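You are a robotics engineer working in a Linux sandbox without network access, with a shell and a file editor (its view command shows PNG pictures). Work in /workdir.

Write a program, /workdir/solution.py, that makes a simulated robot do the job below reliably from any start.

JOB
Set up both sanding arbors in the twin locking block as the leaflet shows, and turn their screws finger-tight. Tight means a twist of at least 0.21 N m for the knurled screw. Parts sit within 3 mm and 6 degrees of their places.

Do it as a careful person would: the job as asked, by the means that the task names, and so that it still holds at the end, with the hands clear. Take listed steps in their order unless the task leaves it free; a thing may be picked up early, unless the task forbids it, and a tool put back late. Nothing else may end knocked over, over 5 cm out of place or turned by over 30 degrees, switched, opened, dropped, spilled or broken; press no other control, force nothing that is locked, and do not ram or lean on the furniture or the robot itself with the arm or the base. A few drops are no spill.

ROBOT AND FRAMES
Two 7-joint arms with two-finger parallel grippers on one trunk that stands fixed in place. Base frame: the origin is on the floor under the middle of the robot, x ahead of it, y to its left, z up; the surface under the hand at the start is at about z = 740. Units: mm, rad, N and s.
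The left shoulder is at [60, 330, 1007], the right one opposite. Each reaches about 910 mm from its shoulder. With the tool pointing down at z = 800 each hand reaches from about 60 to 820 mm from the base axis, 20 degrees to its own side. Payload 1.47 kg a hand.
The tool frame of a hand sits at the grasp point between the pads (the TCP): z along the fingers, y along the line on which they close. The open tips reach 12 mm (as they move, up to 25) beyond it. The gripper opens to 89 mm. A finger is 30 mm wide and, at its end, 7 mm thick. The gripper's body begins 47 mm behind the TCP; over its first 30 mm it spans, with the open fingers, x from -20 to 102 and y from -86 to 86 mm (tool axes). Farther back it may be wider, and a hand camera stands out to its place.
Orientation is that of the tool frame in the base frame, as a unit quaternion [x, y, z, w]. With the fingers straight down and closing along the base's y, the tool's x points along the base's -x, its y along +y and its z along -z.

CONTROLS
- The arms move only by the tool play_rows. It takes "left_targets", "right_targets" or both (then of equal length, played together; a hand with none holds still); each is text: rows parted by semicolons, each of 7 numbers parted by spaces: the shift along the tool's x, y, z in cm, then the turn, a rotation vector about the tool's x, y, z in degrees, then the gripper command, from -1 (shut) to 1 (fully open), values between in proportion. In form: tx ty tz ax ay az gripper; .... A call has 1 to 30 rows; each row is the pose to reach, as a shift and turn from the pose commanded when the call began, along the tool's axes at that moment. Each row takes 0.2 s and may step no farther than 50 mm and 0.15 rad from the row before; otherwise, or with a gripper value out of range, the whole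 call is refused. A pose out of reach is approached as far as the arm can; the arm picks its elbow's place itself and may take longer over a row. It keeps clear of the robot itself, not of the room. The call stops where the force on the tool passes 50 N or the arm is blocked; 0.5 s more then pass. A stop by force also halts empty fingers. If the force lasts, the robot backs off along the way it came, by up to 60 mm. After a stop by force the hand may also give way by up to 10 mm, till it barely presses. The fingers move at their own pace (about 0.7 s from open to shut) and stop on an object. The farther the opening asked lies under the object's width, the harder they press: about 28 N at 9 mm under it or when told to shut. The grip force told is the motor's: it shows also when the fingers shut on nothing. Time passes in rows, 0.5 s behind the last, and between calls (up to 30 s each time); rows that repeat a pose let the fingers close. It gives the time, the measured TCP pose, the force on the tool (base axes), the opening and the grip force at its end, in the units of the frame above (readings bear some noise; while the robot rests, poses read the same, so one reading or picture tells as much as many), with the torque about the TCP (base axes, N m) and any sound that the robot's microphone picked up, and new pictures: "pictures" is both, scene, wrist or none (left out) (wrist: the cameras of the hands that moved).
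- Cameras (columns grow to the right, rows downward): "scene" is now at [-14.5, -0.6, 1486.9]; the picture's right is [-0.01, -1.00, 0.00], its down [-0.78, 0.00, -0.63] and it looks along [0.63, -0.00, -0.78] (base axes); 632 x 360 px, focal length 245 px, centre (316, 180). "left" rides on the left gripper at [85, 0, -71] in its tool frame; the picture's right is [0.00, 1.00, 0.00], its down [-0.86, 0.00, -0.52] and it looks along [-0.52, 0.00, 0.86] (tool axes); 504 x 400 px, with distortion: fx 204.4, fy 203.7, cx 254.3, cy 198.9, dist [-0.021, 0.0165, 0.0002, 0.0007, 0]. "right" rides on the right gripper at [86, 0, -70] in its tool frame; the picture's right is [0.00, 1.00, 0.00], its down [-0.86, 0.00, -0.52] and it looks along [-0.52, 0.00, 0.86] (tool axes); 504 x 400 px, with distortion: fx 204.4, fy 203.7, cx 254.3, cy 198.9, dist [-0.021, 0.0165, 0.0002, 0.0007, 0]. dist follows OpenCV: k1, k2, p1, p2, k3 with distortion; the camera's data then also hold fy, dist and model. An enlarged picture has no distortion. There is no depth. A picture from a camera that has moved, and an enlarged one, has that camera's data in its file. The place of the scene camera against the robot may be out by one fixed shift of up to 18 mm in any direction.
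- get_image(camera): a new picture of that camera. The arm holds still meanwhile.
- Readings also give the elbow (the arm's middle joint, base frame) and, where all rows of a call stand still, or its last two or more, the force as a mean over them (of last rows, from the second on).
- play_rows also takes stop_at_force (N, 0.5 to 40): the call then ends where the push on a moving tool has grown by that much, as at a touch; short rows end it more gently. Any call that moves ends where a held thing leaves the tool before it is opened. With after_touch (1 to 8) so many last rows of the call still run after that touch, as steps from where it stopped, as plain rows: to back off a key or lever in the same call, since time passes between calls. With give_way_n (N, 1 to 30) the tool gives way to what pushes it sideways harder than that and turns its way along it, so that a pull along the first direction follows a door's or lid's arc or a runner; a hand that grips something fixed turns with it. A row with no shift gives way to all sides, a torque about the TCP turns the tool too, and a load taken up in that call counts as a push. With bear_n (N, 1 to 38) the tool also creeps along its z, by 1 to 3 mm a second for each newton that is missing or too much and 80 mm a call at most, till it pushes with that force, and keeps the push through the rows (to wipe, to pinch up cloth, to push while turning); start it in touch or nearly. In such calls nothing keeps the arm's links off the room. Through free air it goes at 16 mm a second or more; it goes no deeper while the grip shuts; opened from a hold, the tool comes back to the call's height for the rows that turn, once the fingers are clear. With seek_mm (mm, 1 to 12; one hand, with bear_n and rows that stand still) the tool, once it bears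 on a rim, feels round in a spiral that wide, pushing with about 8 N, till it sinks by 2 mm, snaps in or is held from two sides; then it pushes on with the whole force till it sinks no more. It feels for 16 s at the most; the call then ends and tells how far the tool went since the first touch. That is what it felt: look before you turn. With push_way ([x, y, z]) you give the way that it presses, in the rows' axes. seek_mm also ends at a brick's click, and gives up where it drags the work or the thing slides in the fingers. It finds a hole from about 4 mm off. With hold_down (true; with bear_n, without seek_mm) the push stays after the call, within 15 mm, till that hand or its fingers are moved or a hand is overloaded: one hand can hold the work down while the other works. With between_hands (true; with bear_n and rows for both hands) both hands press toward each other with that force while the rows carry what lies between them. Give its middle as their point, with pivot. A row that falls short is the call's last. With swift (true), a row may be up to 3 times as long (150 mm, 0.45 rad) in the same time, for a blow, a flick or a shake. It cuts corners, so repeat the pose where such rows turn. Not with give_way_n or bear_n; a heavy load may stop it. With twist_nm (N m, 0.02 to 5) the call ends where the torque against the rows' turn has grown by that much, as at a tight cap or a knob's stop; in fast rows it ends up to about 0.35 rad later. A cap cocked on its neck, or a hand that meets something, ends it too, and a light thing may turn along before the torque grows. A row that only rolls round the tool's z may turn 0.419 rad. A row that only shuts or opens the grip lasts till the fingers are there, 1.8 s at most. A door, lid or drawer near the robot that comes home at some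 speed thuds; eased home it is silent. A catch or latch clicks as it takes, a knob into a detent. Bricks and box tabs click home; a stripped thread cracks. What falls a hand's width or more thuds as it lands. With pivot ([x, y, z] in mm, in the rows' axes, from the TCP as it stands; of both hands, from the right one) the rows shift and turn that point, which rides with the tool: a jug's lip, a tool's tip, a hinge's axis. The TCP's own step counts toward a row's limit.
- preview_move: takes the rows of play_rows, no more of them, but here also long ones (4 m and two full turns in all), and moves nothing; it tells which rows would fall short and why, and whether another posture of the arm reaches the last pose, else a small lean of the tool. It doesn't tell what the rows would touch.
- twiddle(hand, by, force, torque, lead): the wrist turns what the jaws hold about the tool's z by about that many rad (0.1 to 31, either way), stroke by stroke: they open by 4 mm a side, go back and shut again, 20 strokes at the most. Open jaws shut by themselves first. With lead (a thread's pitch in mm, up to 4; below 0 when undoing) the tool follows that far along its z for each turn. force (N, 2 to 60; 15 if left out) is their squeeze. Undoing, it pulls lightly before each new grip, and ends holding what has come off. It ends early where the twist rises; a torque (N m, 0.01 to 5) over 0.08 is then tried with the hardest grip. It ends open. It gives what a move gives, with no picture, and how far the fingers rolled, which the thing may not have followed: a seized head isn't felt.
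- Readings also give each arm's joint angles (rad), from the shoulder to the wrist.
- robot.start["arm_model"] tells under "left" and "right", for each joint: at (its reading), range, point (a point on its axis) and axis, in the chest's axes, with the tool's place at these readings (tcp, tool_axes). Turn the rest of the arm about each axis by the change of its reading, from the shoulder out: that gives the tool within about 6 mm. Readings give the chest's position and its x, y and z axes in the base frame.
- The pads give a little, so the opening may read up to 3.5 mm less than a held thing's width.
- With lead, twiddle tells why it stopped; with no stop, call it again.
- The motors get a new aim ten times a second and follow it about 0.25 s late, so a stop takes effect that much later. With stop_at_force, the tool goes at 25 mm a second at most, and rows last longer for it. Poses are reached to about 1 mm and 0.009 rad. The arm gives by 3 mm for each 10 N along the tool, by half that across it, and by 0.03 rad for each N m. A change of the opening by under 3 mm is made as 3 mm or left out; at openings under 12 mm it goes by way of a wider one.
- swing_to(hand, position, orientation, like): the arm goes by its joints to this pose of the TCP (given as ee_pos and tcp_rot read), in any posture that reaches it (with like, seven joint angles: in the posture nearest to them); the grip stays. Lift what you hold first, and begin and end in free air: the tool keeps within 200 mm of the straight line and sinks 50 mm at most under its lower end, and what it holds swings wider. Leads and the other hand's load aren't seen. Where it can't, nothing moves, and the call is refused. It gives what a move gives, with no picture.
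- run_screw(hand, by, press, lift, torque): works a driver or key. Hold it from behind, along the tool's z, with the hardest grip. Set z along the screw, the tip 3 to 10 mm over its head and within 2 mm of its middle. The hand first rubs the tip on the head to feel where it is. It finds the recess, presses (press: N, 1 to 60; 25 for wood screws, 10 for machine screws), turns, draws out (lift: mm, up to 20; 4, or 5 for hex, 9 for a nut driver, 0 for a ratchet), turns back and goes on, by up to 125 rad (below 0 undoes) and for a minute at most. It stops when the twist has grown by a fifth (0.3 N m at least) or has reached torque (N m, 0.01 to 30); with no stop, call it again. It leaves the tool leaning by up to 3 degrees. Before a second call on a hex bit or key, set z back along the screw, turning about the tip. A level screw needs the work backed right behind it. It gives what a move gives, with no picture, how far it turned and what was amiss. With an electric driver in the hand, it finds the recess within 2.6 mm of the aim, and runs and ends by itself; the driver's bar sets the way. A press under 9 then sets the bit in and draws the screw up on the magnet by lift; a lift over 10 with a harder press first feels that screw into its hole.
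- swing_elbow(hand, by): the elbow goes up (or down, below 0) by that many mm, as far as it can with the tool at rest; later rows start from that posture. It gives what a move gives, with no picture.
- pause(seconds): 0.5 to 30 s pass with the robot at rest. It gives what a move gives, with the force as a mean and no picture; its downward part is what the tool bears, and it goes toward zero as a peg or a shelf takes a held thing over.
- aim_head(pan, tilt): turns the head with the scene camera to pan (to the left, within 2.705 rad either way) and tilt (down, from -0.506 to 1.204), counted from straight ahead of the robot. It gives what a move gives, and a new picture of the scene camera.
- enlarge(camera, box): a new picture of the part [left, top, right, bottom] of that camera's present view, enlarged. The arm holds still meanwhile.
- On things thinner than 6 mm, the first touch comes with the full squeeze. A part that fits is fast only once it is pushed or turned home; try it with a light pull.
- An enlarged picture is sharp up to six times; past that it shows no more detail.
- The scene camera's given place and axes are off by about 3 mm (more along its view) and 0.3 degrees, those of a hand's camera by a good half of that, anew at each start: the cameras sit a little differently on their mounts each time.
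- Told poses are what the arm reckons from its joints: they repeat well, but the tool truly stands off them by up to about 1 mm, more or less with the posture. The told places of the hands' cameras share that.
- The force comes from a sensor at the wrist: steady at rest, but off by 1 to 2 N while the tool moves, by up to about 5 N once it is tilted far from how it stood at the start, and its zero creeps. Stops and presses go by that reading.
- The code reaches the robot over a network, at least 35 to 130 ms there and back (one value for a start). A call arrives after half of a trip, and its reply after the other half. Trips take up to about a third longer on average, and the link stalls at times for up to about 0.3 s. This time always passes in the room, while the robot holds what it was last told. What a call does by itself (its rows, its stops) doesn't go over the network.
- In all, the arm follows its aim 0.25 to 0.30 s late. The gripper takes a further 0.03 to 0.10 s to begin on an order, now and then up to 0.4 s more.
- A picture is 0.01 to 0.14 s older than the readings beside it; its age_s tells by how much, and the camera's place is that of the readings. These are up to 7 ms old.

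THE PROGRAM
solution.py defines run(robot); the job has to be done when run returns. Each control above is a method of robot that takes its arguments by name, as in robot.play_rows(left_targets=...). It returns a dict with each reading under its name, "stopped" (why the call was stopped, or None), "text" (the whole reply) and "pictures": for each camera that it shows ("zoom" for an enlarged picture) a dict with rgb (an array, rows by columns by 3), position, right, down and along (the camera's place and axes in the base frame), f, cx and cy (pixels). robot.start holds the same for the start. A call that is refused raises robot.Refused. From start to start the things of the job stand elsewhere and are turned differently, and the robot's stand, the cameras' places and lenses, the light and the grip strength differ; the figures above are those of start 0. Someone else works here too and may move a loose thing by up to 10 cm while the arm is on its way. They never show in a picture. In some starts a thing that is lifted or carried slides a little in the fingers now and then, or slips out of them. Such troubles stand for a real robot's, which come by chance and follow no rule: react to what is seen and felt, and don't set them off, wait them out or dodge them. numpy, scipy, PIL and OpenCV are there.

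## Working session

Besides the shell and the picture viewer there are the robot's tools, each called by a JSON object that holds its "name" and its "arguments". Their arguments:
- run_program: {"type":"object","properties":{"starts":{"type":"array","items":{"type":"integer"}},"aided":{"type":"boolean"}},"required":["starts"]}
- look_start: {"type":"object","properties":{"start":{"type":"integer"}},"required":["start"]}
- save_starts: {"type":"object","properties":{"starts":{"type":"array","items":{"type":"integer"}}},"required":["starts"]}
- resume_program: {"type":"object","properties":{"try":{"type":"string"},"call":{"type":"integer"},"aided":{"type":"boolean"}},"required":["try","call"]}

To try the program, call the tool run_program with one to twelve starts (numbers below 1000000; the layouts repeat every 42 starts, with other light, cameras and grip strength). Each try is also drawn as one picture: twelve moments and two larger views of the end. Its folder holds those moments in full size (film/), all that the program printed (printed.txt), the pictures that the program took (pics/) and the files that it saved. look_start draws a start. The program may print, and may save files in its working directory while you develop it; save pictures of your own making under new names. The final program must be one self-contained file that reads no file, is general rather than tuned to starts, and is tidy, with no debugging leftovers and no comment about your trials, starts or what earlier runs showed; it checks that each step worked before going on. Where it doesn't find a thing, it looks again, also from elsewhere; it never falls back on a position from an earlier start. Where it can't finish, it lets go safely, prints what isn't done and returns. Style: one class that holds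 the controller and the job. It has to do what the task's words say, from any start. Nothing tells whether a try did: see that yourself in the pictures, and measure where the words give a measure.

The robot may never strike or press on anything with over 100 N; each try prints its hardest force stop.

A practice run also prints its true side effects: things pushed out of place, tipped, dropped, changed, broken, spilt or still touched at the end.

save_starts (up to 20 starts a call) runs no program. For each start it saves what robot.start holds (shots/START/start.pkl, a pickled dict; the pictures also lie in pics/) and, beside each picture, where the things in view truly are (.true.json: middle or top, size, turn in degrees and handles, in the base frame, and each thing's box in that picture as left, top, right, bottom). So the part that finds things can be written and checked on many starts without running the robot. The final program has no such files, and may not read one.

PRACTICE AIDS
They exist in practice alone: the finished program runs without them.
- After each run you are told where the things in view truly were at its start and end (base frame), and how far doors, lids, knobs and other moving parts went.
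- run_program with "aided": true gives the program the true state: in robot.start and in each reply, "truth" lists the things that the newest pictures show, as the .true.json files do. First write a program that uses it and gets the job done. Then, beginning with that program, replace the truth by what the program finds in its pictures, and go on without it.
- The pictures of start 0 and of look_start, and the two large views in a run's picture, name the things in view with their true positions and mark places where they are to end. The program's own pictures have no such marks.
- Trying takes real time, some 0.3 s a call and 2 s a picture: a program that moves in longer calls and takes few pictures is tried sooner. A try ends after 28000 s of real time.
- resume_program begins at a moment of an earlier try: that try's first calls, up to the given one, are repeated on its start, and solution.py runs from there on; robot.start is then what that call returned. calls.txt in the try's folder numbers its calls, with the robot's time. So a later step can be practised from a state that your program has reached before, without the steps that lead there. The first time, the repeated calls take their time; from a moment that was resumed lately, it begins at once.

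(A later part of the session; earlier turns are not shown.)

```bash
cd /workdir; sed -n 420,800p dev/main.py
```

```text
    @staticmethod
    def level_grid(half, cell):
        steps = [np.arange(-count, count + 1) * cell for count in np.ceil(np.full(2, half) / cell).astype(int)]
        return np.stack([*np.meshgrid(*steps, indexing="ij"), np.zeros((len(steps[0]), len(steps[1])))], -1)

    @staticmethod
    def at_height(view, points, z):
        """Where the lines of sight to these points pass this height."""
        rays = points - view["eye"]
        return view["eye"] + rays * (z - view["eye"][2]) / rays[..., 2:]

    def dark_field(self, view, points):
        """1 where the picture shows black steel at these points, and 0 elsewhere."""
        colours, inside = self.sample(view, points, "rgb")
        light, red, blue = np.moveaxis(self.tints(view, cv2.GaussianBlur(colours, (0, 0), 0.7)), -1, 0)
        return (inside & ((light < -0.75) | (light < -0.2) & (np.hypot(red, blue) < 0.18))).astype(np.float32)

    def edge_field(self, view, centre, half, cell):
        """Edge directions (as doubled angles, scaled to at most 1) in a level plane."""
        grid = self.level_grid(half, cell)
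        flat, inside = self.sample(view, grid + centre)
        flat = cv2.GaussianBlur(flat, (0, 0), 0.8)
        gx, gy = cv2.Sobel(flat, cv2.CV_32F, 0, 1), cv2.Sobel(flat, cv2.CV_32F, 1, 0)
        xx, yy, xy = (gx * gx).sum(-1), (gy * gy).sum(-1), (gx * gy).sum(-1)
        floor = 4 * np.median((xx + yy)[inside]) + 0.002 if inside.any() else 1.0
        scale = inside / (xx + yy + floor)
        return ((xx - yy) * scale).astype(np.float32), (2 * xy * scale).astype(np.float32), grid[..., :2]

    def match_rims(self, view, centre, reach, rims, least):
        """Places within reach of centre where level circles fit the edges: (score, place), best first."""
        centre = np.asarray(centre, float)
        cell = max(self.pixel_size(view, centre), 0.3) if np.max(reach) < 60 else 0.8
        border = max(radius for radius, _ in rims) + 2 * cell
        total = 0.0
        for depth in {depth for _, depth in rims}:
            along, across, grid = self.edge_field(view, centre - depth * UP, np.full(2, border) + reach, cell)
            span = np.arange(-int(border / cell), int(border / cell) + 1) * cell
            x, y = np.meshgrid(span, span, indexing="ij")
            bands = [np.exp(-((np.hypot(x, y) - radius) / cell) ** 2) for radius, d in rims if d == depth]
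            weight, angle = sum(band / band.sum() for band in bands) / len(rims), 2 * np.arctan2(y, x)
            total = total + (cv2.filter2D(along, -1, (weight * np.cos(angle)).astype(np.float32))
                             + cv2.filter2D(across, -1, (weight * np.sin(angle)).astype(np.float32)))
        peaks = (total == maximum_filter(total, 2 * int(4 / cell) + 1)) & (total > least)
        peaks &= (np.abs(grid) <= reach).all(-1)
        found = [(float(score), centre + [*offset, 0.0]) for score, offset in zip(total[peaks], grid[peaks])]
        return sorted(found, key=lambda match: -match[0])

    def rim_points(self, view, centre, rot, rims, reach):
        """The strongest edge near each rim, sector by sector: rows of (x, y, z, radius, depth, weight)."""
        pixel = self.pixel_size(view, centre)
        step = pixel / 4
        margin, count = 14, int(reach / step) + 1
        offsets = np.arange(-count - margin, count + margin + 1) * step
        rows = []
        for radius, depth in rims:
            middle = centre - depth * rot[:, 2]
            values, inside = self.sample(view, self.rings_of_points(middle, radius + offsets, 240, rot))
            values = uniform_filter1d(values, 5, axis=0, mode="wrap")[::5]
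            slope = np.linalg.norm(gaussian_filter1d(values, 4.0, axis=1, order=1), axis=2) * 4
            slope = slope[:, margin:-margin]
            spokes = self.rings_of_points(np.zeros(3), [1.0], 240, rot)[::5, 0]
            for spoke, profile, seen in zip(spokes, slope, inside[::5].all(1)):
                peak = int(np.argmax(profile))
                if seen and 0 < peak < 2 * count:
                    before, top, after = profile[peak - 1:peak + 2]
                    shift = peak - count + 0.5 * (before - after) / min(before - 2 * top + after, -1e-9)
                    rows.append([*(middle + (radius + shift * step) * spoke), radius, depth, min(top / 0.05, 1.0)])
        return np.array(rows).reshape(-1, 6)

    def fit_rims(self, view, centre, rims, z_doubt=0.0, tilt_doubt=0.0, rot=np.eye(3)):
        """Refines a round thing's pose from its rims; returns its top's middle, axis and the share that fits."""
        centre = np.asarray(centre, float)
        pixel = self.pixel_size(view, centre)
        doubts = np.maximum([z_doubt, np.radians(tilt_doubt)], 1e-4)

        def pose_of(values):
            return centre + values[:3], Rotation.from_rotvec(values[3] * view["rot"][:, 1]).as_matrix() @ rot

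        def gaps(values, points):
            top, frame = pose_of(values)
            middles = top - points[:, 4:5] * frame[:, 2]
            rays = points[:, :3] - view["eye"]
            lengths = (middles - view["eye"]) @ frame[:, 2] / (rays @ frame[:, 2])
            return np.linalg.norm(view["eye"] + rays * lengths[:, None] - middles, axis=1) - points[:, 3]

        def residuals(values, points, scale):
            scaled = gaps(values, points) / scale
            return np.r_[points[:, 5] * np.sign(scaled) * np.sqrt(np.log1p(scaled ** 2)), values[2:] / doubts]

        values = np.zeros(4)
        for reach, scale in ((0.6 + 2 * pixel, 2 * pixel), (0.3 + 1.5 * pixel, pixel), (0.2 + 1.5 * pixel, pixel / 2)):
            points = self.rim_points(view, *pose_of(values), rims, reach)
            if len(points) < 12:
                return centre, rot[:, 2], 0.0
            values = least_squares(residuals, values, args=(points, scale), x_scale=[1, 1, 1, 0.05]).x
        share = points[np.abs(gaps(values, points)) < 0.1 + pixel / 2, 5].sum() / (48 * len(rims))
        top, frame = pose_of(values)
        return top, frame[:, 2], float(share)

    def locate(self, view, centre, reach, rims, z_doubt=0.0, tilt_doubt=0.0, least=0.2):
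        """The best fit of these rims near centre as (middle of the top, axis, share), or None."""
        centre = np.asarray(centre, float)
        sight = (centre - view["eye"]) / (centre - view["eye"])[2]
        levels = np.arange(-int(z_doubt), int(z_doubt) + 1) * 2.0
        matches = [match for level in levels
                   for match in self.match_rims(view, centre + level * sight, reach, rims, 0.12)[:2]]
        matches.sort(key=lambda match: -match[0])
        fits = [self.fit_rims(view, place, rims, z_doubt, tilt_doubt) for _, place in matches[:3]]
        best = max(fits, key=lambda fit: fit[2], default=None)
        self.log("locate", centre, "->", best, [round(m[0], 2) for m in matches[:3]])  #DBG
        return best if best and best[2] >= least else None

    def locate_over(self, view, foot, heights, rims):
        """The middle of the top of a round thing that stands at one of these heights over the foot, or None."""
        matches = [match for height in heights for match in self.match_rims(view, foot + height * UP, 4, rims, 0.35)]
        if not matches:
            return None
        top, _, share = self.fit_rims(view, max(matches, key=lambda match: match[0])[1], rims, z_doubt=3.0)
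        self.log("locate_over", top - foot, share, max(m[0] for m in matches))  #DBG
        return top if share > 0.3 else None

    def tints(self, view, colours):
        """Colours as logarithms: brightness against the table's, red over green and blue over green against steel's."""
        red, green, blue = np.moveaxis(np.log((colours + 5) / (self.table_colour[view["hand"]] + 5)), -1, 0)
        return np.stack([(red + green + blue) / 3, red - green + 0.19, blue - green - 0.2], -1)

    def band_tints(self, view, centre, band):
        """The mean tints on the spokes of a circular band; NaN where a spoke is out of view."""
        colours, inside = self.sample(view, self.rings_of_points(centre, np.linspace(*band, 5), 24), "rgb")
        return np.where(inside.all(1)[:, None], self.tints(view, colours.mean(1)), np.nan)

    @staticmethod
    def has_colour(tints, colour):
        light, red, blue = np.moveaxis(tints, -1, 0)
        if colour == "black":
            return (light < 0) & (np.hypot(red, blue) < 0.16) | (light < -0.4) & (red < 0.22) & (blue > -0.22)
        if colour == "steel":
            return (light > 0) & (np.hypot(red, blue) < 0.16)
        hue, tolerance, least = HUES[colour]
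        off_hue = (np.degrees(np.arctan2(blue, red)) - hue + 180) % 360 - 180
        return (np.abs(off_hue) < tolerance) & (np.hypot(red, blue) > least) & (light > -0.9)

    def colour_share(self, view, centre, band, colour):
        """The share of a circular band that has this colour."""
        return float(np.mean(self.has_colour(self.band_tints(view, centre, band), colour)))

    def looks_like(self, view, top, kind):
        return self.colour_share(view, top, PARTS[kind]["band"], PARTS[kind]["colour"])

    # ----------------------------------------------------------- finding things

    def block_middle(self):
        return (self.sockets["A"] + self.sockets["B"]) / 2

    def in_block_frame(self, points):
        """Points as (away from the robot, from socket B toward A, z), from the middle of the block."""
        across = (self.sockets["A"] - self.sockets["B"])[:2]
        across = across / np.linalg.norm(across)
        flat = np.asarray(points)[..., :2] - self.block_middle()[:2]
        return np.stack([flat @ [across[1], -across[0]], flat @ across, np.asarray(points)[..., 2]], -1)

    def block_yaw(self):
        across = self.sockets["A"] - self.sockets["B"]
        return float(np.degrees(np.arctan2(-across[0], across[1])))

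    def is_hidden(self, eye, point, margin=0.0):
        """Whether a fixture lies between the camera and the point."""
        sight = point + np.linspace(0.02, 0.9, 90)[:, None] * (eye - point)
        return bool(self.fixture_distance(sight).min() < margin)

    def sees(self, hand, point):
        place, rot = self.pose(hand)
        return not self.is_hidden(place + rot @ self.mount[hand]["place"], point, 12)

    def find_sockets(self, view, centre, reach):
        matches = self.match_rims(view, [*centre[:2], SOCKET_Z], reach, SOCKET_RIMS, 0.25)
        places = [place for _, place in matches if self.colour_share(view, place + 8 * UP, (29, 36), "yellow") > 0.8
                  and self.colour_share(view, place, (2, 12), "yellow") < 0.5]
        for left in places:
            for right in places:
                if left[1] - right[1] > 90 and abs(np.linalg.norm(left - right) - SOCKET_PITCH) < 6:
                    return {name: self.fit_rims(view, place, SOCKET_RIMS)[0]
                            for name, place in (("A", left), ("B", right))}
        return None

    def find_arbors(self, view, centre, reach):
        found = []
        for score, place in self.match_rims(view, [*centre[:2], ARBOR_STAND_TOP], reach, SPINDLE_RIMS, 0.4)[:12]:
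            face, hole = self.band_tints(view, place, (6.3, 8.2)), self.band_tints(view, place, (0.5, 3))
            collar = self.band_tints(view, place - SPINDLE_LENGTH * UP, (13, 17))
            if (np.mean(self.has_colour(face, "steel")) > 0.7 and np.mean(face[:, 0] - hole[:, 0]) > 0.3
                    and np.mean(np.hypot(*collar.T[1:]) < 0.15) > 0.65
                    and self.match_rims(view, place, 2.5, COLLAR_RIMS, 0.25)):
                found.append(dict(kind="arbor", top=place, score=score))
        return found

    def lies_open(self, view, place):
        """Whether this is a place on the bench, beside the block, that neither a fixture nor an open finger hides."""
        away, across, _ = self.in_block_frame(place)
        beside, along, _ = view["rot"].T @ (self.at_height(view, place, view["tcp"][2] - 12) - view["tcp"])
        return (-222 < away < 260 and abs(across) < 480 and (abs(away) > 52 or abs(across) > 139)
                and (beside > 22 or abs(along) < 35) and not self.is_hidden(view["eye"], place, -2))

    def find_parts(self, view, centre, reach):
        found = []
        for kind in filter(self.is_loose, RIMMED):
            part = PARTS[kind]
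            z = SCREW_STAND_TOP if kind == "screw" else TABLE + part["height"]
            radius = part["width"] / 2
            for score, place in self.match_rims(view, [*centre[:2], z], reach, part["rims"], 0.33)[:40]:
                if self.looks_like(view, place, kind) < 0.8 or not self.lies_open(view, place):
                    continue
                if self.colour_share(view, place, (radius + 3, radius + 5), part["colour"]) > 0.65:
                    continue
                if kind == "screw" and self.colour_share(view, place, (1, 5), "black") < 0.6:
                    continue
                found.append(dict(kind=kind, top=place, score=score))
        kept = []
        for thing in sorted(found, key=lambda t: -t["score"] - 0.15 * (PARTS[t["kind"]]["width"] > 45)):
            if not any(self.covers(view, other, thing["top"]) for other in kept):
                kept.append(thing)
        return kept

    def find_fallen_screws(self, view, centre, reach, others):
        """Screws, however they lie, by their dark outlines on wood; away from the other things."""
        grid = self.level_grid(reach, 1.5) + [*centre[:2], TABLE + 20]
        dark = self.dark_field(view, grid)
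        blobs = cv2.GaussianBlur(dark, (0, 0), 5) - cv2.GaussianBlur(dark, (0, 0), 15)
        found = []
        for place in grid[(blobs == maximum_filter(blobs, 21)) & (blobs > 0.3)]:
            if any(self.covers(view, other, place) for other in others + found) or not self.lies_open(view, place):
                continue
            surroundings = self.band_tints(view, place, (24, 30))
            if np.isfinite(surroundings).all() and self.has_colour(surroundings, "wood").mean() > 0.4:
                found.append(self.fit_screw([view], place, 0.8))
        self.log("screws", [(t["kind"], t["top"].round().tolist(), round(t["score"], 2)) for t in found])  #DBG
        return [screw for screw in found if screw["score"] > 0.2]

    def outline_gains(self, view, head, axis, shape, cell):
        """For shifts of a screw by up to 10 mm: the dark area that it explains, less the area that it gets wrong.
        Also returns the area of its outline."""
        half, frame = int(40 / cell), Rotation.align_vectors([axis], [UP])[0].as_matrix()
        inner = np.zeros((2 * half + 1, 2 * half + 1), np.float32)
        for radius, *ends in shape:
            rims = np.concatenate([self.rings_of_points(head + end * axis, [radius], 24, frame) for end in ends])
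            flat = (self.at_height(view, rims, head[2]) - head)[..., 1::-1] / cell + half
            cv2.fillConvexPoly(inner, cv2.convexHull(np.round(16 * flat).astype(np.int32)), 1, shift=4)
        margin = cv2.dilate(inner, np.ones((2 * int(2.5 / cell) + 1,) * 2, np.uint8)) - inner
        dark = self.dark_field(view, head + self.level_grid(half * cell + 10, cell))
        gains = cv2.GaussianBlur(cv2.matchTemplate(dark, 2 * inner - margin, cv2.TM_CCORR), (0, 0), 1.0) - inner.sum()
        perspective = ((view["eye"][2] - TABLE) / (view["eye"] - head)[2]) ** 2
        return gains * perspective, inner.sum() * perspective

    def fit_screw(self, views, near, cell):
        """The pose in which a screw near this point, as the first view shows it, fits all views best."""
        rests = [("screw", SCREW_STAND_TOP - SCREW_LENGTH, 0, SCREW_SHAPE[:2])]
        rests += [(kind, base, heading, SCREW_SHAPE)
                  for kind in SCREW_RESTS for base in (TABLE, TABLE + SCREW_STAND_HEIGHT)
                  for heading in np.arange(0, 360, 15 * cell if kind == "lying screw" else 360)]
        fits = []
        for kind, base, heading, shape in rests:
            tilt, height = SCREW_RESTS[kind]
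            axis = self.turn("z", heading) @ self.turn("y", tilt) @ UP
            head = self.at_height(views[0], near, base + height)
            gains, area = map(sum, zip(*(self.outline_gains(view, head, axis, shape, cell) for view in views)))
            head[:2] += (np.unravel_index(np.argmax(gains), gains.shape) - (np.array(gains.shape) - 1) / 2) * cell
            top, axis = (head - 31 * axis, UP) if kind == "upturned screw" else (head + 6 * axis, axis)
            fits.append((gains.max(), dict(kind=kind, top=top, head=head, axis=axis, score=float(gains.max() / area))))
        self.fits = fits  #DBG
        return max(fits, key=lambda fit: fit[0])[1]

    @staticmethod
    def covers(view, thing, point):
        """Whether the line of sight to the point runs through the thing."""
        arbor = thing["kind"] == "arbor"
        width, height = (44, 100) if arbor else (PARTS[thing["kind"]][key] for key in ("width", "height"))
        sight = (point - view["eye"]) / (point - view["eye"])[2]
        passing = point + (thing["top"][2] - np.linspace(0, height, 6) - point[2])[:, None] * sight
        return bool(np.linalg.norm(passing[:, :2] - thing["top"][:2], axis=1).min() < width / 2)

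    def take_stock(self, view, centre, reach):
        """Replaces what is known about this patch of the table by what the picture shows."""
        arbors = self.find_arbors(view, centre, reach) if self.is_loose("arbor") else []
        arbors = [arbor for arbor in arbors if self.fixture_distance(arbor["top"][None])[0] > 15]
        parts = [part for part in self.find_parts(view, centre, reach)
                 if not any(self.covers(view, arbor, part["top"]) for arbor in arbors)]
        if self.to_do[0][1] == "screw":
            parts += self.find_fallen_screws(view, centre, reach, parts)
        found = arbors + parts

        def is_outdated(thing):
            if any(np.linalg.norm(thing["top"] - new["top"]) < 22 for new in found):
                return True
            return ((np.abs(thing["top"] - centre)[:2] < np.asarray(reach) - 5).all()
                    and self.sample(view, self.rings_of_points(thing["top"], [30.0], 8))[1].all()
                    and not self.is_hidden(view["eye"], thing["top"], 15))

        self.things = [thing for thing in self.things if not is_outdated(thing)] + found
        for kind, pitch in (("arbor", 90), ("screw", 60)):
            surest = sorted(self.things, key=lambda thing: -thing["score"])
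            tops = [thing["top"] for thing in surest if thing["kind"] == kind][:2]
            if len(tops) == 2 and abs(np.linalg.norm(tops[0] - tops[1]) - pitch) < 8:
                self.stands[kind] = tops
        self.log("stock", [(t["kind"], t["top"][:2].round().tolist(), round(t["score"], 2)) for t in found])  #DBG

    def is_loose(self, kind):
        """Whether a thing of this kind, however it lies, has yet to be fitted."""
        return any(kind.endswith(wanted) for _, wanted in self.to_do)

    def overview(self, hand, x, y):
        """A picture from high above (x, y), and the patch of table that it shows."""
        self.rise(hand, TRAVEL_Z)
        self.opening[hand] = 89.0
        place = self.drawn_in(hand, [x - 25, y, TABLE + 360])
        self.travel(hand, place)
        view = self.picture(hand, [*place[:2], TABLE], 500)
        if hand not in self.table_colour:
            patch = self.rings_of_points([x - 40, y, TABLE], np.linspace(10, 110, 40), 120)
            colours, inside = self.sample(view, patch, "rgb")
            logs = np.log(colours[inside] + 5)
            brown = (np.abs(logs[:, 0] - logs[:, 1] - 0.26) < 0.16) & (np.abs(logs[:, 2] - logs[:, 1] + 0.24) < 0.16)
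            self.table_colour[hand] = np.median(colours[inside][brown if brown.mean() > 0.15 else slice(None)], 0)
        return view, np.array([x + 20, y, TABLE]), np.array([250.0, 300.0])

    def survey(self, ahead=-55.0, aside=200.0):
        """Looks over the table from either side of the block; of the work space's middle until the block is found."""
        x, y = self.block_middle()[:2] if self.sockets else WORK_SPACE
        self.overviews += [self.overview(hand, x + ahead, y + SIDE[hand] * aside) for hand in SIDE]
        for overview in self.overviews:
            self.sockets = self.sockets or self.find_sockets(*overview) or {}
        while self.sockets and self.overviews:
            self.take_stock(*self.overviews.pop(0))

    def known(self, kind):
        """The things of this kind on the table, however they lie."""
        return [thing for thing in self.things if thing["kind"].endswith(kind)]

    def search(self, found):
        """Looks over the table from one place after another until found() holds."""
        for ahead, aside in ((-55, 200), (20, 300), (-120, 60), (20, 100), (-130, 330)):
            if found():
                return True
            self.survey(ahead, aside)
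        return bool(found())

    # -------------------------------------------------------------- keeping clear

    @staticmethod
    def box_distance(points, middle, half, top):
        """Signed distance from points to an upright box that stands on the table."""
        beyond = np.concatenate([np.abs(points[:, :2] - middle) - half, points[:, 2:] - top], 1)
        return np.linalg.norm(np.maximum(beyond, 0), axis=1) + np.minimum(beyond.max(1), 0)

    @staticmethod
    def post_distance(points, middle, radius, top):
        beyond = np.stack([np.linalg.norm(points[:, :2] - middle[:2], axis=1) - radius, points[:, 2] - top], 1)
        return np.linalg.norm(np.maximum(beyond, 0), axis=1) + np.minimum(beyond.max(1), 0)

    def stand_distance(self, points, kind, half, height):
        """Distance to the stand in which the two things of this kind were seen."""
        if kind not in self.stands:
            return np.full(len(points), np.inf)
        first, second = self.stands[kind]
        frame = self.turn("z", np.degrees(np.arctan2(*(second - first)[1::-1])))
        return self.box_distance((points - (first + second) / 2 * [1, 1, 0]) @ frame, [0, 0], half, TABLE + height)

    def fixture_distance(self, points):
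        """Distance to the block, the arbors in it, their stand, and the leaflet with its shelf."""
        local = self.in_block_frame(points)
        slope = (local[:, 2] - (TABLE + 80) - (local[:, 0] - 92) * 1.373) / 1.7
        distances = [self.box_distance(local, [0, 0], [45, 132], TABLE + 10),
                     self.box_distance(local, [190, 0], [102, 218], TABLE + 80),
                     np.maximum(self.box_distance(local, [189, 0], [97, 210], TABLE + 345), slope),
                     self.stand_distance(points, "arbor", [85, 40], 80)]
        for name, across in (("A", SOCKET_PITCH / 2), ("B", -SOCKET_PITCH / 2)):
            distances.append(self.box_distance(local, [0, across], [40, 40], TABLE + 98))
            if (name, "arbor") not in self.to_do:
                distances.append(self.post_distance(local, [0, across], 28, ARBOR_SEATED_TOP + 24))
        return np.min(distances, 0)

    def clearance(self, points, ignoring):
```

```bash
cd /workdir; sed -n 800,1170p dev/main.py
```

```text
    def clearance(self, points, ignoring):
        distances = [self.fixture_distance(points)]
        for thing in self.things:
            if thing is not ignoring:
                radius = 20 if thing["kind"] == "arbor" else PARTS[thing["kind"]]["width"] / 2
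                distances.append(self.post_distance(points, thing["top"], radius, thing["top"][2]))
        if ignoring is None or ignoring["kind"] != "screw":
            distances.append(self.stand_distance(points, "screw", [55, 20], SCREW_STAND_HEIGHT))
        return float(np.min(distances))

    @classmethod
    @cache
    def hand_points(cls, opening):
        """Points on the undersides of the fingers, linkage, body and camera, in the tool frame."""
        inner, knuckle = opening / 2, 60 + 0.3 * opening
        slabs = ((-15, 15, inner, inner + 7, cls.tip_length(opening)), (-15, 15, inner, inner + 15, 6),
                 (-12, 12, inner, inner + 22, -8), (-12, 12, inner, inner + 36, -28), (-7, 7, 40, knuckle, -42),
                 (-24, 24, 0, 54, -46), (-38, 38, 0, 54, -85), (-60, -35, 0, 24, -85), (68, 112, 0, 17, -50),
                 (37, 70, 0, 7, -85), (-48, 48, 0, 62, -135), (-60, 60, 55, 62, -250))
        points = [(x, sign * y, z) for x0, x1, y0, y1, z in slabs for sign in (1, -1)
                  for x in np.linspace(x0, x1, int((x1 - x0) / 8) + 2)
                  for y in np.linspace(y0, y1, int((y1 - y0) / 8) + 2)]
        return np.array(points)

    def grip_place(self, kind, top, rot):
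        """The TCP for taking a part with the finger tips just short of its underside.
        A leaning hand takes it nearer the tips' lower corner."""
        part = PARTS[kind]
        short = 3.0 if part["height"] > 15 else 1.3
        tip = self.tip_length(part["width"])
        contact = rot @ [-np.clip(25 * rot[2, 0], -5, 5), 0.0, tip - 6]
        lowest = -tip * rot[2, 2] + 15 * abs(rot[2, 0])
        return np.array([*(top - contact)[:2], top[2] - part["height"] + lowest + short])

    def grasp_merit(self, hand, thing, place, yaw, lean, opening):
        """How good a grasp is: by the room round the hand, the reach, the camera's view and earlier failures."""
        rot = self.attitude(yaw, lean)
        room = self.clearance(self.hand_points(opening) @ rot.T + place, thing)
        eye = place + rot @ self.mount[hand]["place"] + 48 * UP
        failures = sum(1.0 if hand == other and abs(yaw - old) < 25 else 0.4
                       for other, old, top in self.failed_grasps if np.linalg.norm(top - thing["top"]) < 12)
        return (min(room, 12) + 3 * min(room - 4, 0) + min(self.spare_reach(hand, place + 160 * UP, rot) - 8, 0)
                - 30 * self.is_hidden(eye, thing["top"], 8) - 15 * failures)

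    def grasp_rolls(self, hand, thing):
        """The rolls of the wrist to choose from; a lying screw is taken across its axis."""
        if thing["kind"] != "lying screw":
            return np.arange(10, 345, 7.5)
        heading = np.degrees(np.arctan2(*thing["axis"][1::-1]))
        rolls = SIDE[hand] * (heading + np.array([0, 180]) - self.wrist_yaw(hand, thing["top"], 0)) % 360
        return rolls[(rolls > 10) & (rolls < 345)]

    def plan_grasp(self, hand, thing, name):
        """The best way for this hand to take a part to this arbor: (merit, yaw, lean, opening)."""
        plans = []
        for lean in LEANS if thing["kind"] == "lying screw" else self.stances(hand, self.arbor_top(name) + 52 * UP):
            cost = 6 + abs(lean) / 4 if lean else 0
            if plans and max(plans)[0] > 12 - cost:
                break
            for roll in self.grasp_rolls(hand, thing):
                yaw = self.wrist_yaw(hand, thing["top"], roll)
                place = self.grip_place(thing["kind"], thing["top"], self.attitude(yaw, lean))
                for spare in (14, 9):
                    opening = PARTS[thing["kind"]]["width"] + spare
                    merit = self.grasp_merit(hand, thing, place, yaw, lean, opening)
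                    plans.append((merit - cost - abs(roll - 20) / 70 - (14 - spare) / 2.5, yaw, lean, opening))
        return max(plans)

    # ------------------------------------------------------------------- arbors

    def flats_yaw(self, view, top):
        """The direction in which the flats of an arbor's flanges face, and how clearly they show."""
        toward = np.degrees(np.arctan2(*(view["eye"] - top)[1::-1]))
        yaws, along = toward + np.arange(-75, 75.1, 1.0), np.linspace(-9.5, 9.5, 20)
        normals = np.stack([np.cos(np.radians(yaws)), np.sin(np.radians(yaws)), 0 * yaws], 1)
        tangents = np.cross(UP, normals)
        pixel = self.pixel_size(view, top - 90 * UP)
        offsets = 21.0 + np.arange(-2.5, 2.5, pixel / 2)
        scores = np.zeros(len(yaws))
        for depth in (86.0, 89.0, 98.0, 101.0):
            points = (top - depth * UP + normals[:, None, None] * offsets[:, None]
                      + tangents[:, None, None] * along[:, None, None])
            values = self.sample(view, points.reshape(-1, len(offsets), 3))[0].reshape(len(yaws), len(along), -1, 3)
            slope = gaussian_filter1d(values, 2.0, axis=2, order=1)
            ends = [np.linalg.norm(piece.mean(1), axis=2) for piece in np.split(slope, 4, axis=1)]
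            scores += (np.minimum(np.linalg.norm(slope.mean(1), axis=2), 1.5 * np.min(ends, 0)) ** 2).sum(1)
        scores = gaussian_filter1d(scores, 1.5)
        best = int(np.argmax(scores))
        rival = scores[np.abs(yaws - yaws[best]) > 15].max()
        return (yaws[best] + 90) % 180 - 90, float(scores[best] / rival)

    def look_at_arbor(self, hand, top):
        """Measures an arbor's top and the turn of its flats from close by."""
        self.opening[hand] = 60.0
        sights = []
        for roll in (15, 50):
            yaw = self.wrist_yaw(hand, top, roll)
            place = self.drawn_in(hand, top + self.turn("z", yaw) @ [-25.0, 0.0, 50.0])
            self.travel(hand, place, yaw, over=place[2])
            view = self.picture(hand, top - 42 * UP, 115)
            fit = self.locate(view, top, 12, SPINDLE_RIMS, z_doubt=4.0, least=0.4)
            if fit is None:
                raise Missing("the arbor is not where it was")
            sights.append((*self.flats_yaw(view, fit[0]), fit[0]))
            self.log("flats", sights[-1])  #DBG
            if sights[-1][1] > 3:
                break
        flats, _, top = max(sights, key=lambda sight: sight[1])
        return top, flats

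    def plan_carry(self, hand, arbor, name, twist):
        """The yaw for gripping an arbor, and the lean, with which the hand reaches the socket once turned by twist."""
        top, goal = arbor["top"], self.arbor_top(name)
        plans = []
        for lean in OUTWARD_LEANS:
            for roll in np.arange(15, 290, 5):
                yaw = self.wrist_yaw(hand, top, roll)
                if 15 <= SIDE[hand] * (yaw + twist - self.wrist_yaw(hand, goal, 0)) <= 290:
                    ends = ((top, self.attitude(yaw, lean)), (goal, self.attitude(yaw + twist, lean)))
                    spare = min(self.spare_reach(hand, np.array([*end[:2], TRAVEL_Z]), rot) for end, rot in ends)
                    room = min(self.clearance(self.hand_points(50.0) @ rot.T + end - ARBOR_GRIP * UP, arbor)
                               for end, rot in ends)
                    plans.append((min(spare, 25) + 3 * min(room - 8, 0) - lean / 3 - roll / 100, yaw, lean))
        self.log("carry plan", max(plans))  #DBG
        return max(plans)[1:]

    def next_arbor(self, name):
        """The arbor that stands loose in this socket, else the one that is easiest to reach."""
        if not self.search(lambda: self.known("arbor")):
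            raise GiveUp("no arbor is to be seen")
        return min(self.known("arbor"), key=lambda arbor: (
            np.linalg.norm((arbor["top"] - self.sockets[name])[:2]) > 20,
            np.linalg.norm(arbor["top"] - self.shoulder[self.nearer_hand(arbor["top"])])))

    def seat_arbor(self, name):
        arbor = self.next_arbor(name)
        hand = self.nearer_hand(arbor["top"])
        if hand not in self.camera_error:
            self.calibrate(hand, arbor["top"])
            self.measure_sockets(hand)
        self.rise(hand, TRAVEL_Z)
        arbor["top"], flats = self.look_at_arbor(hand, arbor["top"])
        top, socket = arbor["top"], self.sockets[name]
        twist = (self.block_yaw() - flats + 90) % 180 - 90
        yaw, lean = self.plan_carry(hand, arbor, name, twist)
        self.log("carry", yaw, lean, twist)  #DBG
        self.opening[hand] = 50.0
        self.travel(hand, top + 45 * UP, yaw, lean, over=top[2] + 45)
        self.descend(hand, top - ARBOR_GRIP * UP)
        self.grasp(hand, 22, yaw, lean)
        self.held[hand]["grip_depth"] = ARBOR_GRIP
        self.things = [thing for thing in self.things if thing is not arbor]
        self.rise(hand, TRAVEL_Z, step=15)
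        if self.follow_arbor(hand) < ARBOR_GRIP - 10:
            raise Setback("the arbor hangs too low in the fingers to pass over the block")
        self.travel(hand, np.array([*socket[:2], TRAVEL_Z]), yaw + twist, lean)
        self.insert_arbor(hand, socket, yaw + twist, lean)
        self.set_fingers(hand, 50.0)
        self.check_arbor(hand, name)

    def follow_arbor(self, hand):
        """Looks whether the held arbor has slid down in the fingers; returns its top's height over the TCP."""
        held = self.held[hand]
        self.stay(hand)
        view = self.picture(hand, self.place_of(hand) + 12 * UP, 66)
        top = self.locate_over(view, view["tcp"], np.arange(-22, ARBOR_GRIP + 5, 2), SPINDLE_RIMS)
        if top is not None:
            depth = (top - view["tcp"])[2]
            held.update(place=held["place"] + (held["grip_depth"] - depth) * UP, grip_depth=depth)
        self.log("arbor in hand", top is not None and top - view["tcp"])  #DBG
        return held["grip_depth"]

    def insert_arbor(self, hand, socket, yaw, lean):
        """Lowers the held arbor into the socket; where its flange stops on the pocket's edge, feels round and turns."""
        for twist in (0, 0, 4, -4, 9, -9):
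            seated = ARBOR_SEATED_TOP - self.follow_arbor(hand)
            above = min(self.place_of(hand)[2] + 3, TRAVEL_Z - 6)
            self.glide(hand, [*socket[:2], above], yaw + twist, lean, twist_nm=0.4)
            if self.lower(hand, seated - 4, 12) > 6:
                self.log("arbor stuck", self.place_of(hand)[2] - seated)  #DBG
                self.press(hand, 9, seek_mm=3)
            gap = self.place_of(hand)[2] - seated
            self.log("arbor left", twist, gap)  #DBG
            if gap < 2:
                return
        if gap > 50:
            raise Setback("the arbor does not go into its socket")

    def check_arbor(self, hand, name):
        seated = self.arbor_top(name)
        self.rise(hand, self.place_of(hand)[2] + ARBOR_GRIP + 50)
        self.stay(hand)
        view = self.picture(hand, seated + 10 * UP, 66)
        top = self.locate_over(view, seated, np.arange(-2, 31, 2), SPINDLE_RIMS)
        self.log("arbor seated", top is not None and top - seated)  #DBG
        if top is None:
            raise Missing("the arbor does not stand in its socket")
        if top[2] > seated[2] + 4:
            self.things.append(dict(kind="arbor", top=top, score=1.0))
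            raise Setback("the arbor has not gone down into its pocket")

    # ---------------------------------------------------------------- measuring

    def calibrate(self, hand, top):
        """Finds how the hand's camera truly sits by looking at one spindle from several sides."""
        self.rise(hand, TRAVEL_Z)
        self.opening[hand] = 60.0
        sights = []
        for roll, height in ((20, 90), (20, 38), (75, 38), (130, 38), (130, 90)):
            self.travel(hand, self.drawn_in(hand, top + height * UP), self.wrist_yaw(hand, top, roll), over=top[2] + 36)
            self.stay(hand)
            view = self.picture(hand, top, 45)
            fit = self.locate(view, top, 9, SPINDLE_RIMS, z_doubt=2.5, least=0.45)
            if fit:
                sights.append((view, fit[0] - view["eye"]))

        def residuals(values):
            misses = []
            for view, ray in sights:
                ray = Rotation.from_rotvec(view["rot"] @ values[3:6]).apply(ray)
                miss = top + values[6:] - view["eye"] - view["rot"] @ values[:3] - ray
                range_miss = miss @ ray / (ray @ ray) * ray
                misses.extend((miss - range_miss) / 0.15 + range_miss / 1.0)
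            return np.r_[misses, values[:3] / 2.0, values[3:6] / 0.004, values[8] / 0.5]

        result = least_squares(residuals, np.zeros(9), loss="soft_l1", x_scale=[1] * 3 + [0.01] * 3 + [1] * 3)
        self.log("calib", hand, result.x[:3], np.degrees(result.x[3:6]), top + result.x[6:], result.fun.round(1))  #DBG
        if len(sights) < 4 or np.abs(result.fun).max() > 10:
            raise Missing("the arbor is not where it was")
        self.camera_error[hand] = result.x[:6]

    def measure_sockets(self, hand):
        for name, socket in list(self.sockets.items()):
            self.travel(hand, socket + 130 * UP, *self.arbor_stance(hand, name))
            fit = self.locate(self.picture(hand, socket, 70), socket, 8, SOCKET_RIMS, least=0.3)
            if fit:
                self.sockets[name] = fit[0]

    def stack_top_height(self, name):
        return ARBOR_SEATED_TOP - SPINDLE_LENGTH + sum(PARTS[kind]["height"] for kind in self.stacks[name])

    def arbor_top(self, name):
        return np.array([*self.sockets[name][:2], ARBOR_SEATED_TOP])

    def arbor_stance(self, hand, name, lean=None):
        """The yaw and lean with which the hand works on this arbor; the least lean unless one is given."""
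        top = self.arbor_top(name)
        lean = self.stances(hand, top + 52 * UP)[0] if lean is None else lean
        return self.wrist_yaw(hand, top, 180 if lean > 0 else 20), lean

    def look_down_on(self, hand, name):
        self.rise(hand, ARBOR_SEATED_TOP + 52)
        self.opening[hand] = 66.0
        self.travel(hand, self.arbor_top(name) + 52 * UP, *self.arbor_stance(hand, name))
        self.stay(hand)

    def measure_spindle(self, hand, name):
        """Notes where this hand sees the spindle's top, or the hole of the washer on it."""
        capped = "washer" in self.stacks[name]
        top = self.arbor_top(name)
        self.look_down_on(hand, name)
        lift = (self.stack_top_height(name) - top[2]) * UP if capped else np.zeros(3)
        view = self.picture(hand, top + lift, 48)
        fit = self.locate(view, top + lift, 6, PARTS["washer"]["rims"] if capped else SPINDLE_RIMS, least=0.25)
        if fit is None:
            raise Setback(f"the top of arbor {name} is not to be seen")
        self.spindles[hand][name] = fit[0] - lift
        self.log("spindle", hand, name, fit[0])  #DBG

    # -------------------------------------------------------------- loose parts

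    def choose(self, name, kind):
        """The hand, and the part of this kind, with which the grasp is easiest.
        Of like parts, the one farthest to the arbor's side is preferred, which spares the other arbor a long reach."""
        if not self.search(lambda: self.known(kind)):
            raise GiveUp(f"no {kind} is to be seen")
        side = np.sign(self.in_block_frame(self.sockets[name])[1])
        outermost = max(self.known(kind), key=lambda t: (t["score"] > 0.6, side * self.in_block_frame(t["top"])[1]))
        choices = []
        for hand in SIDE:
            for thing in self.known(kind):
                own_side = SIDE[hand] * self.in_block_frame(thing["top"])[1]
                merit = self.plan_grasp(hand, thing, name)[0] + min(own_side / 30, 1) + min(own_side + 90, 0) / 5
                merit += 40 * min(thing["score"] - 0.6, 0) + 20 * (thing is outermost)
                choices.append((merit, hand, thing))
        return max(choices, key=lambda choice: choice[0])[1:]

    def approach(self, hand, thing, name):
        """Brings the open hand over a part as it is best taken; returns the yaw and lean."""
        _, yaw, lean, self.opening[hand] = self.plan_grasp(hand, thing, name)
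        self.log("plan", thing["kind"], hand, self.plan_grasp(hand, thing, name))  #DBG
        rot = self.attitude(yaw, lean)
        grip = self.grip_place(thing["kind"], thing["top"], rot)
        self.failed_grasps.append((hand, yaw, thing["top"]))
        self.cross(hand, self.ceiling(hand, grip, rot, TRAVEL_Z - 20), yaw, lean)
        self.move(hand, grip + 100 * UP, yaw, lean)
        self.descend(hand, grip + 48 * UP, step=8)
        return yaw, lean

    def is_fallen_screw(self, thing):
        in_stand = any(np.linalg.norm(thing["top"] - top) < 5 for top in self.stands.get("screw", ()))
        return thing["kind"].endswith("screw") and not in_stand

    def study_screw(self, hand, thing, overview):
        """Finds out from two more sides how a screw lies that is not in its stand."""
        middle, views = thing.get("head", thing["top"]), [overview]
        for roll in (100, 200):
            self.travel(hand, self.drawn_in(hand, [*middle[:2], TRAVEL_Z - 20]), self.wrist_yaw(hand, middle, roll))
            self.stay(hand)
            if self.sees(hand, middle):
                views.append(self.picture(hand, middle, 90))
        thing.update(self.fit_screw(views, middle, 0.6))
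        self.log("STUDY", len(views), thing)  #DBG
        return views

    def measure_part(self, hand, thing, kind, earlier_views):
        """Updates a part's place, and the way it lies, from a picture taken close by."""
        middle = thing.get("head", thing["top"])
        view = self.picture(hand, middle, PARTS[kind]["width"] + (42 if earlier_views else 25))
        if earlier_views:
            thing.update(self.fit_screw([view, *earlier_views], middle, 0.4))
            self.log("SCREW", thing)  #DBG
            if thing["score"] < 0.3:
                raise Missing("the screw is no longer there")
        if kind == "washer":
            cupped = self.match_rims(view, middle, 9, PARTS["upturned washer"]["rims"], 0.63)
            thing["kind"] = "upturned washer" if cupped else "washer"
        if thing["kind"] in RIMMED:
            fit = self.locate(view, thing["top"], 9, PARTS[thing["kind"]]["rims"])
            if fit is None:
                raise Missing(f"the {kind} is no longer there")
            thing["top"] = fit[0]

    def take_part(self, hand, kind, last, name):
        """Picks a part up, and notes how it looks in the fingers while it still stands on its place."""
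        self.rise(hand, TRAVEL_Z)
        self.opening[hand] = 89.0
        self.travel(hand, self.drawn_in(hand, [*last[:2], TRAVEL_Z]))
        overview = self.picture(hand, last, 290)
        self.take_stock(overview, last, np.array([140.0, 160.0]))
        thing = min(self.known(kind), key=lambda other: np.linalg.norm(other["top"] - last), default=None)
        if thing is None or np.linalg.norm((thing["top"] - last)[:2]) > 25:
            raise Setback(f"the {kind} is no longer there")
        views = self.study_screw(hand, thing, overview) if self.is_fallen_screw(thing) else []
        yaw, lean = self.approach(hand, thing, name)
        self.measure_part(hand, thing, kind, views)
        if thing["kind"] == "lying screw":
            askew = (np.degrees(np.arctan2(*thing["axis"][1::-1])) - yaw + 90) % 180 - 90
            if abs(askew) > 20:
                raise Setback("the screw lies otherwise than it seemed")
            yaw += askew
        part = PARTS[thing["kind"]]
        grip = self.grip_place(thing["kind"], thing["top"], self.attitude(yaw, lean))
        self.move(hand, grip + 46 * UP, yaw, lean)
        self.descend(hand, grip)
        self.grasp(hand, part.get("grip", part["width"]), yaw, lean, soft="drum" in kind)
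        self.failed_grasps.pop()
        self.things = [other for other in self.things if other is not thing]
        self.note_held(hand, thing["kind"], thing["top"], thing.get("axis", UP))
        if thing["kind"] in RIMMED and self.sees(hand, thing["top"]):
            held = self.held[hand]
            seen, tipped = self.view_held(hand, thing["kind"], held["seen"])
            held.update(seen=seen, bias=held["bias"] + (seen - held["seen"]) * [1, 0, 1], tipped=tipped)

    def note_held(self, hand, kind, top, axis):
        """Notes where the held part's top will be seen in the tool frame, and the lean that stands it upright."""
        place, rot = self.pose(hand)
        bias = SQUEEZED_BIAS if "drum" in kind else HELD_BIAS
        self.held[hand].update(kind=kind, seen=rot.T @ (top - place) * [1, 0, 1] + bias, bias=bias, tipped=0.0,
                               upright=float(np.degrees(np.arctan2(axis @ rot[:, 0], -axis @ rot[:, 2]))))
```

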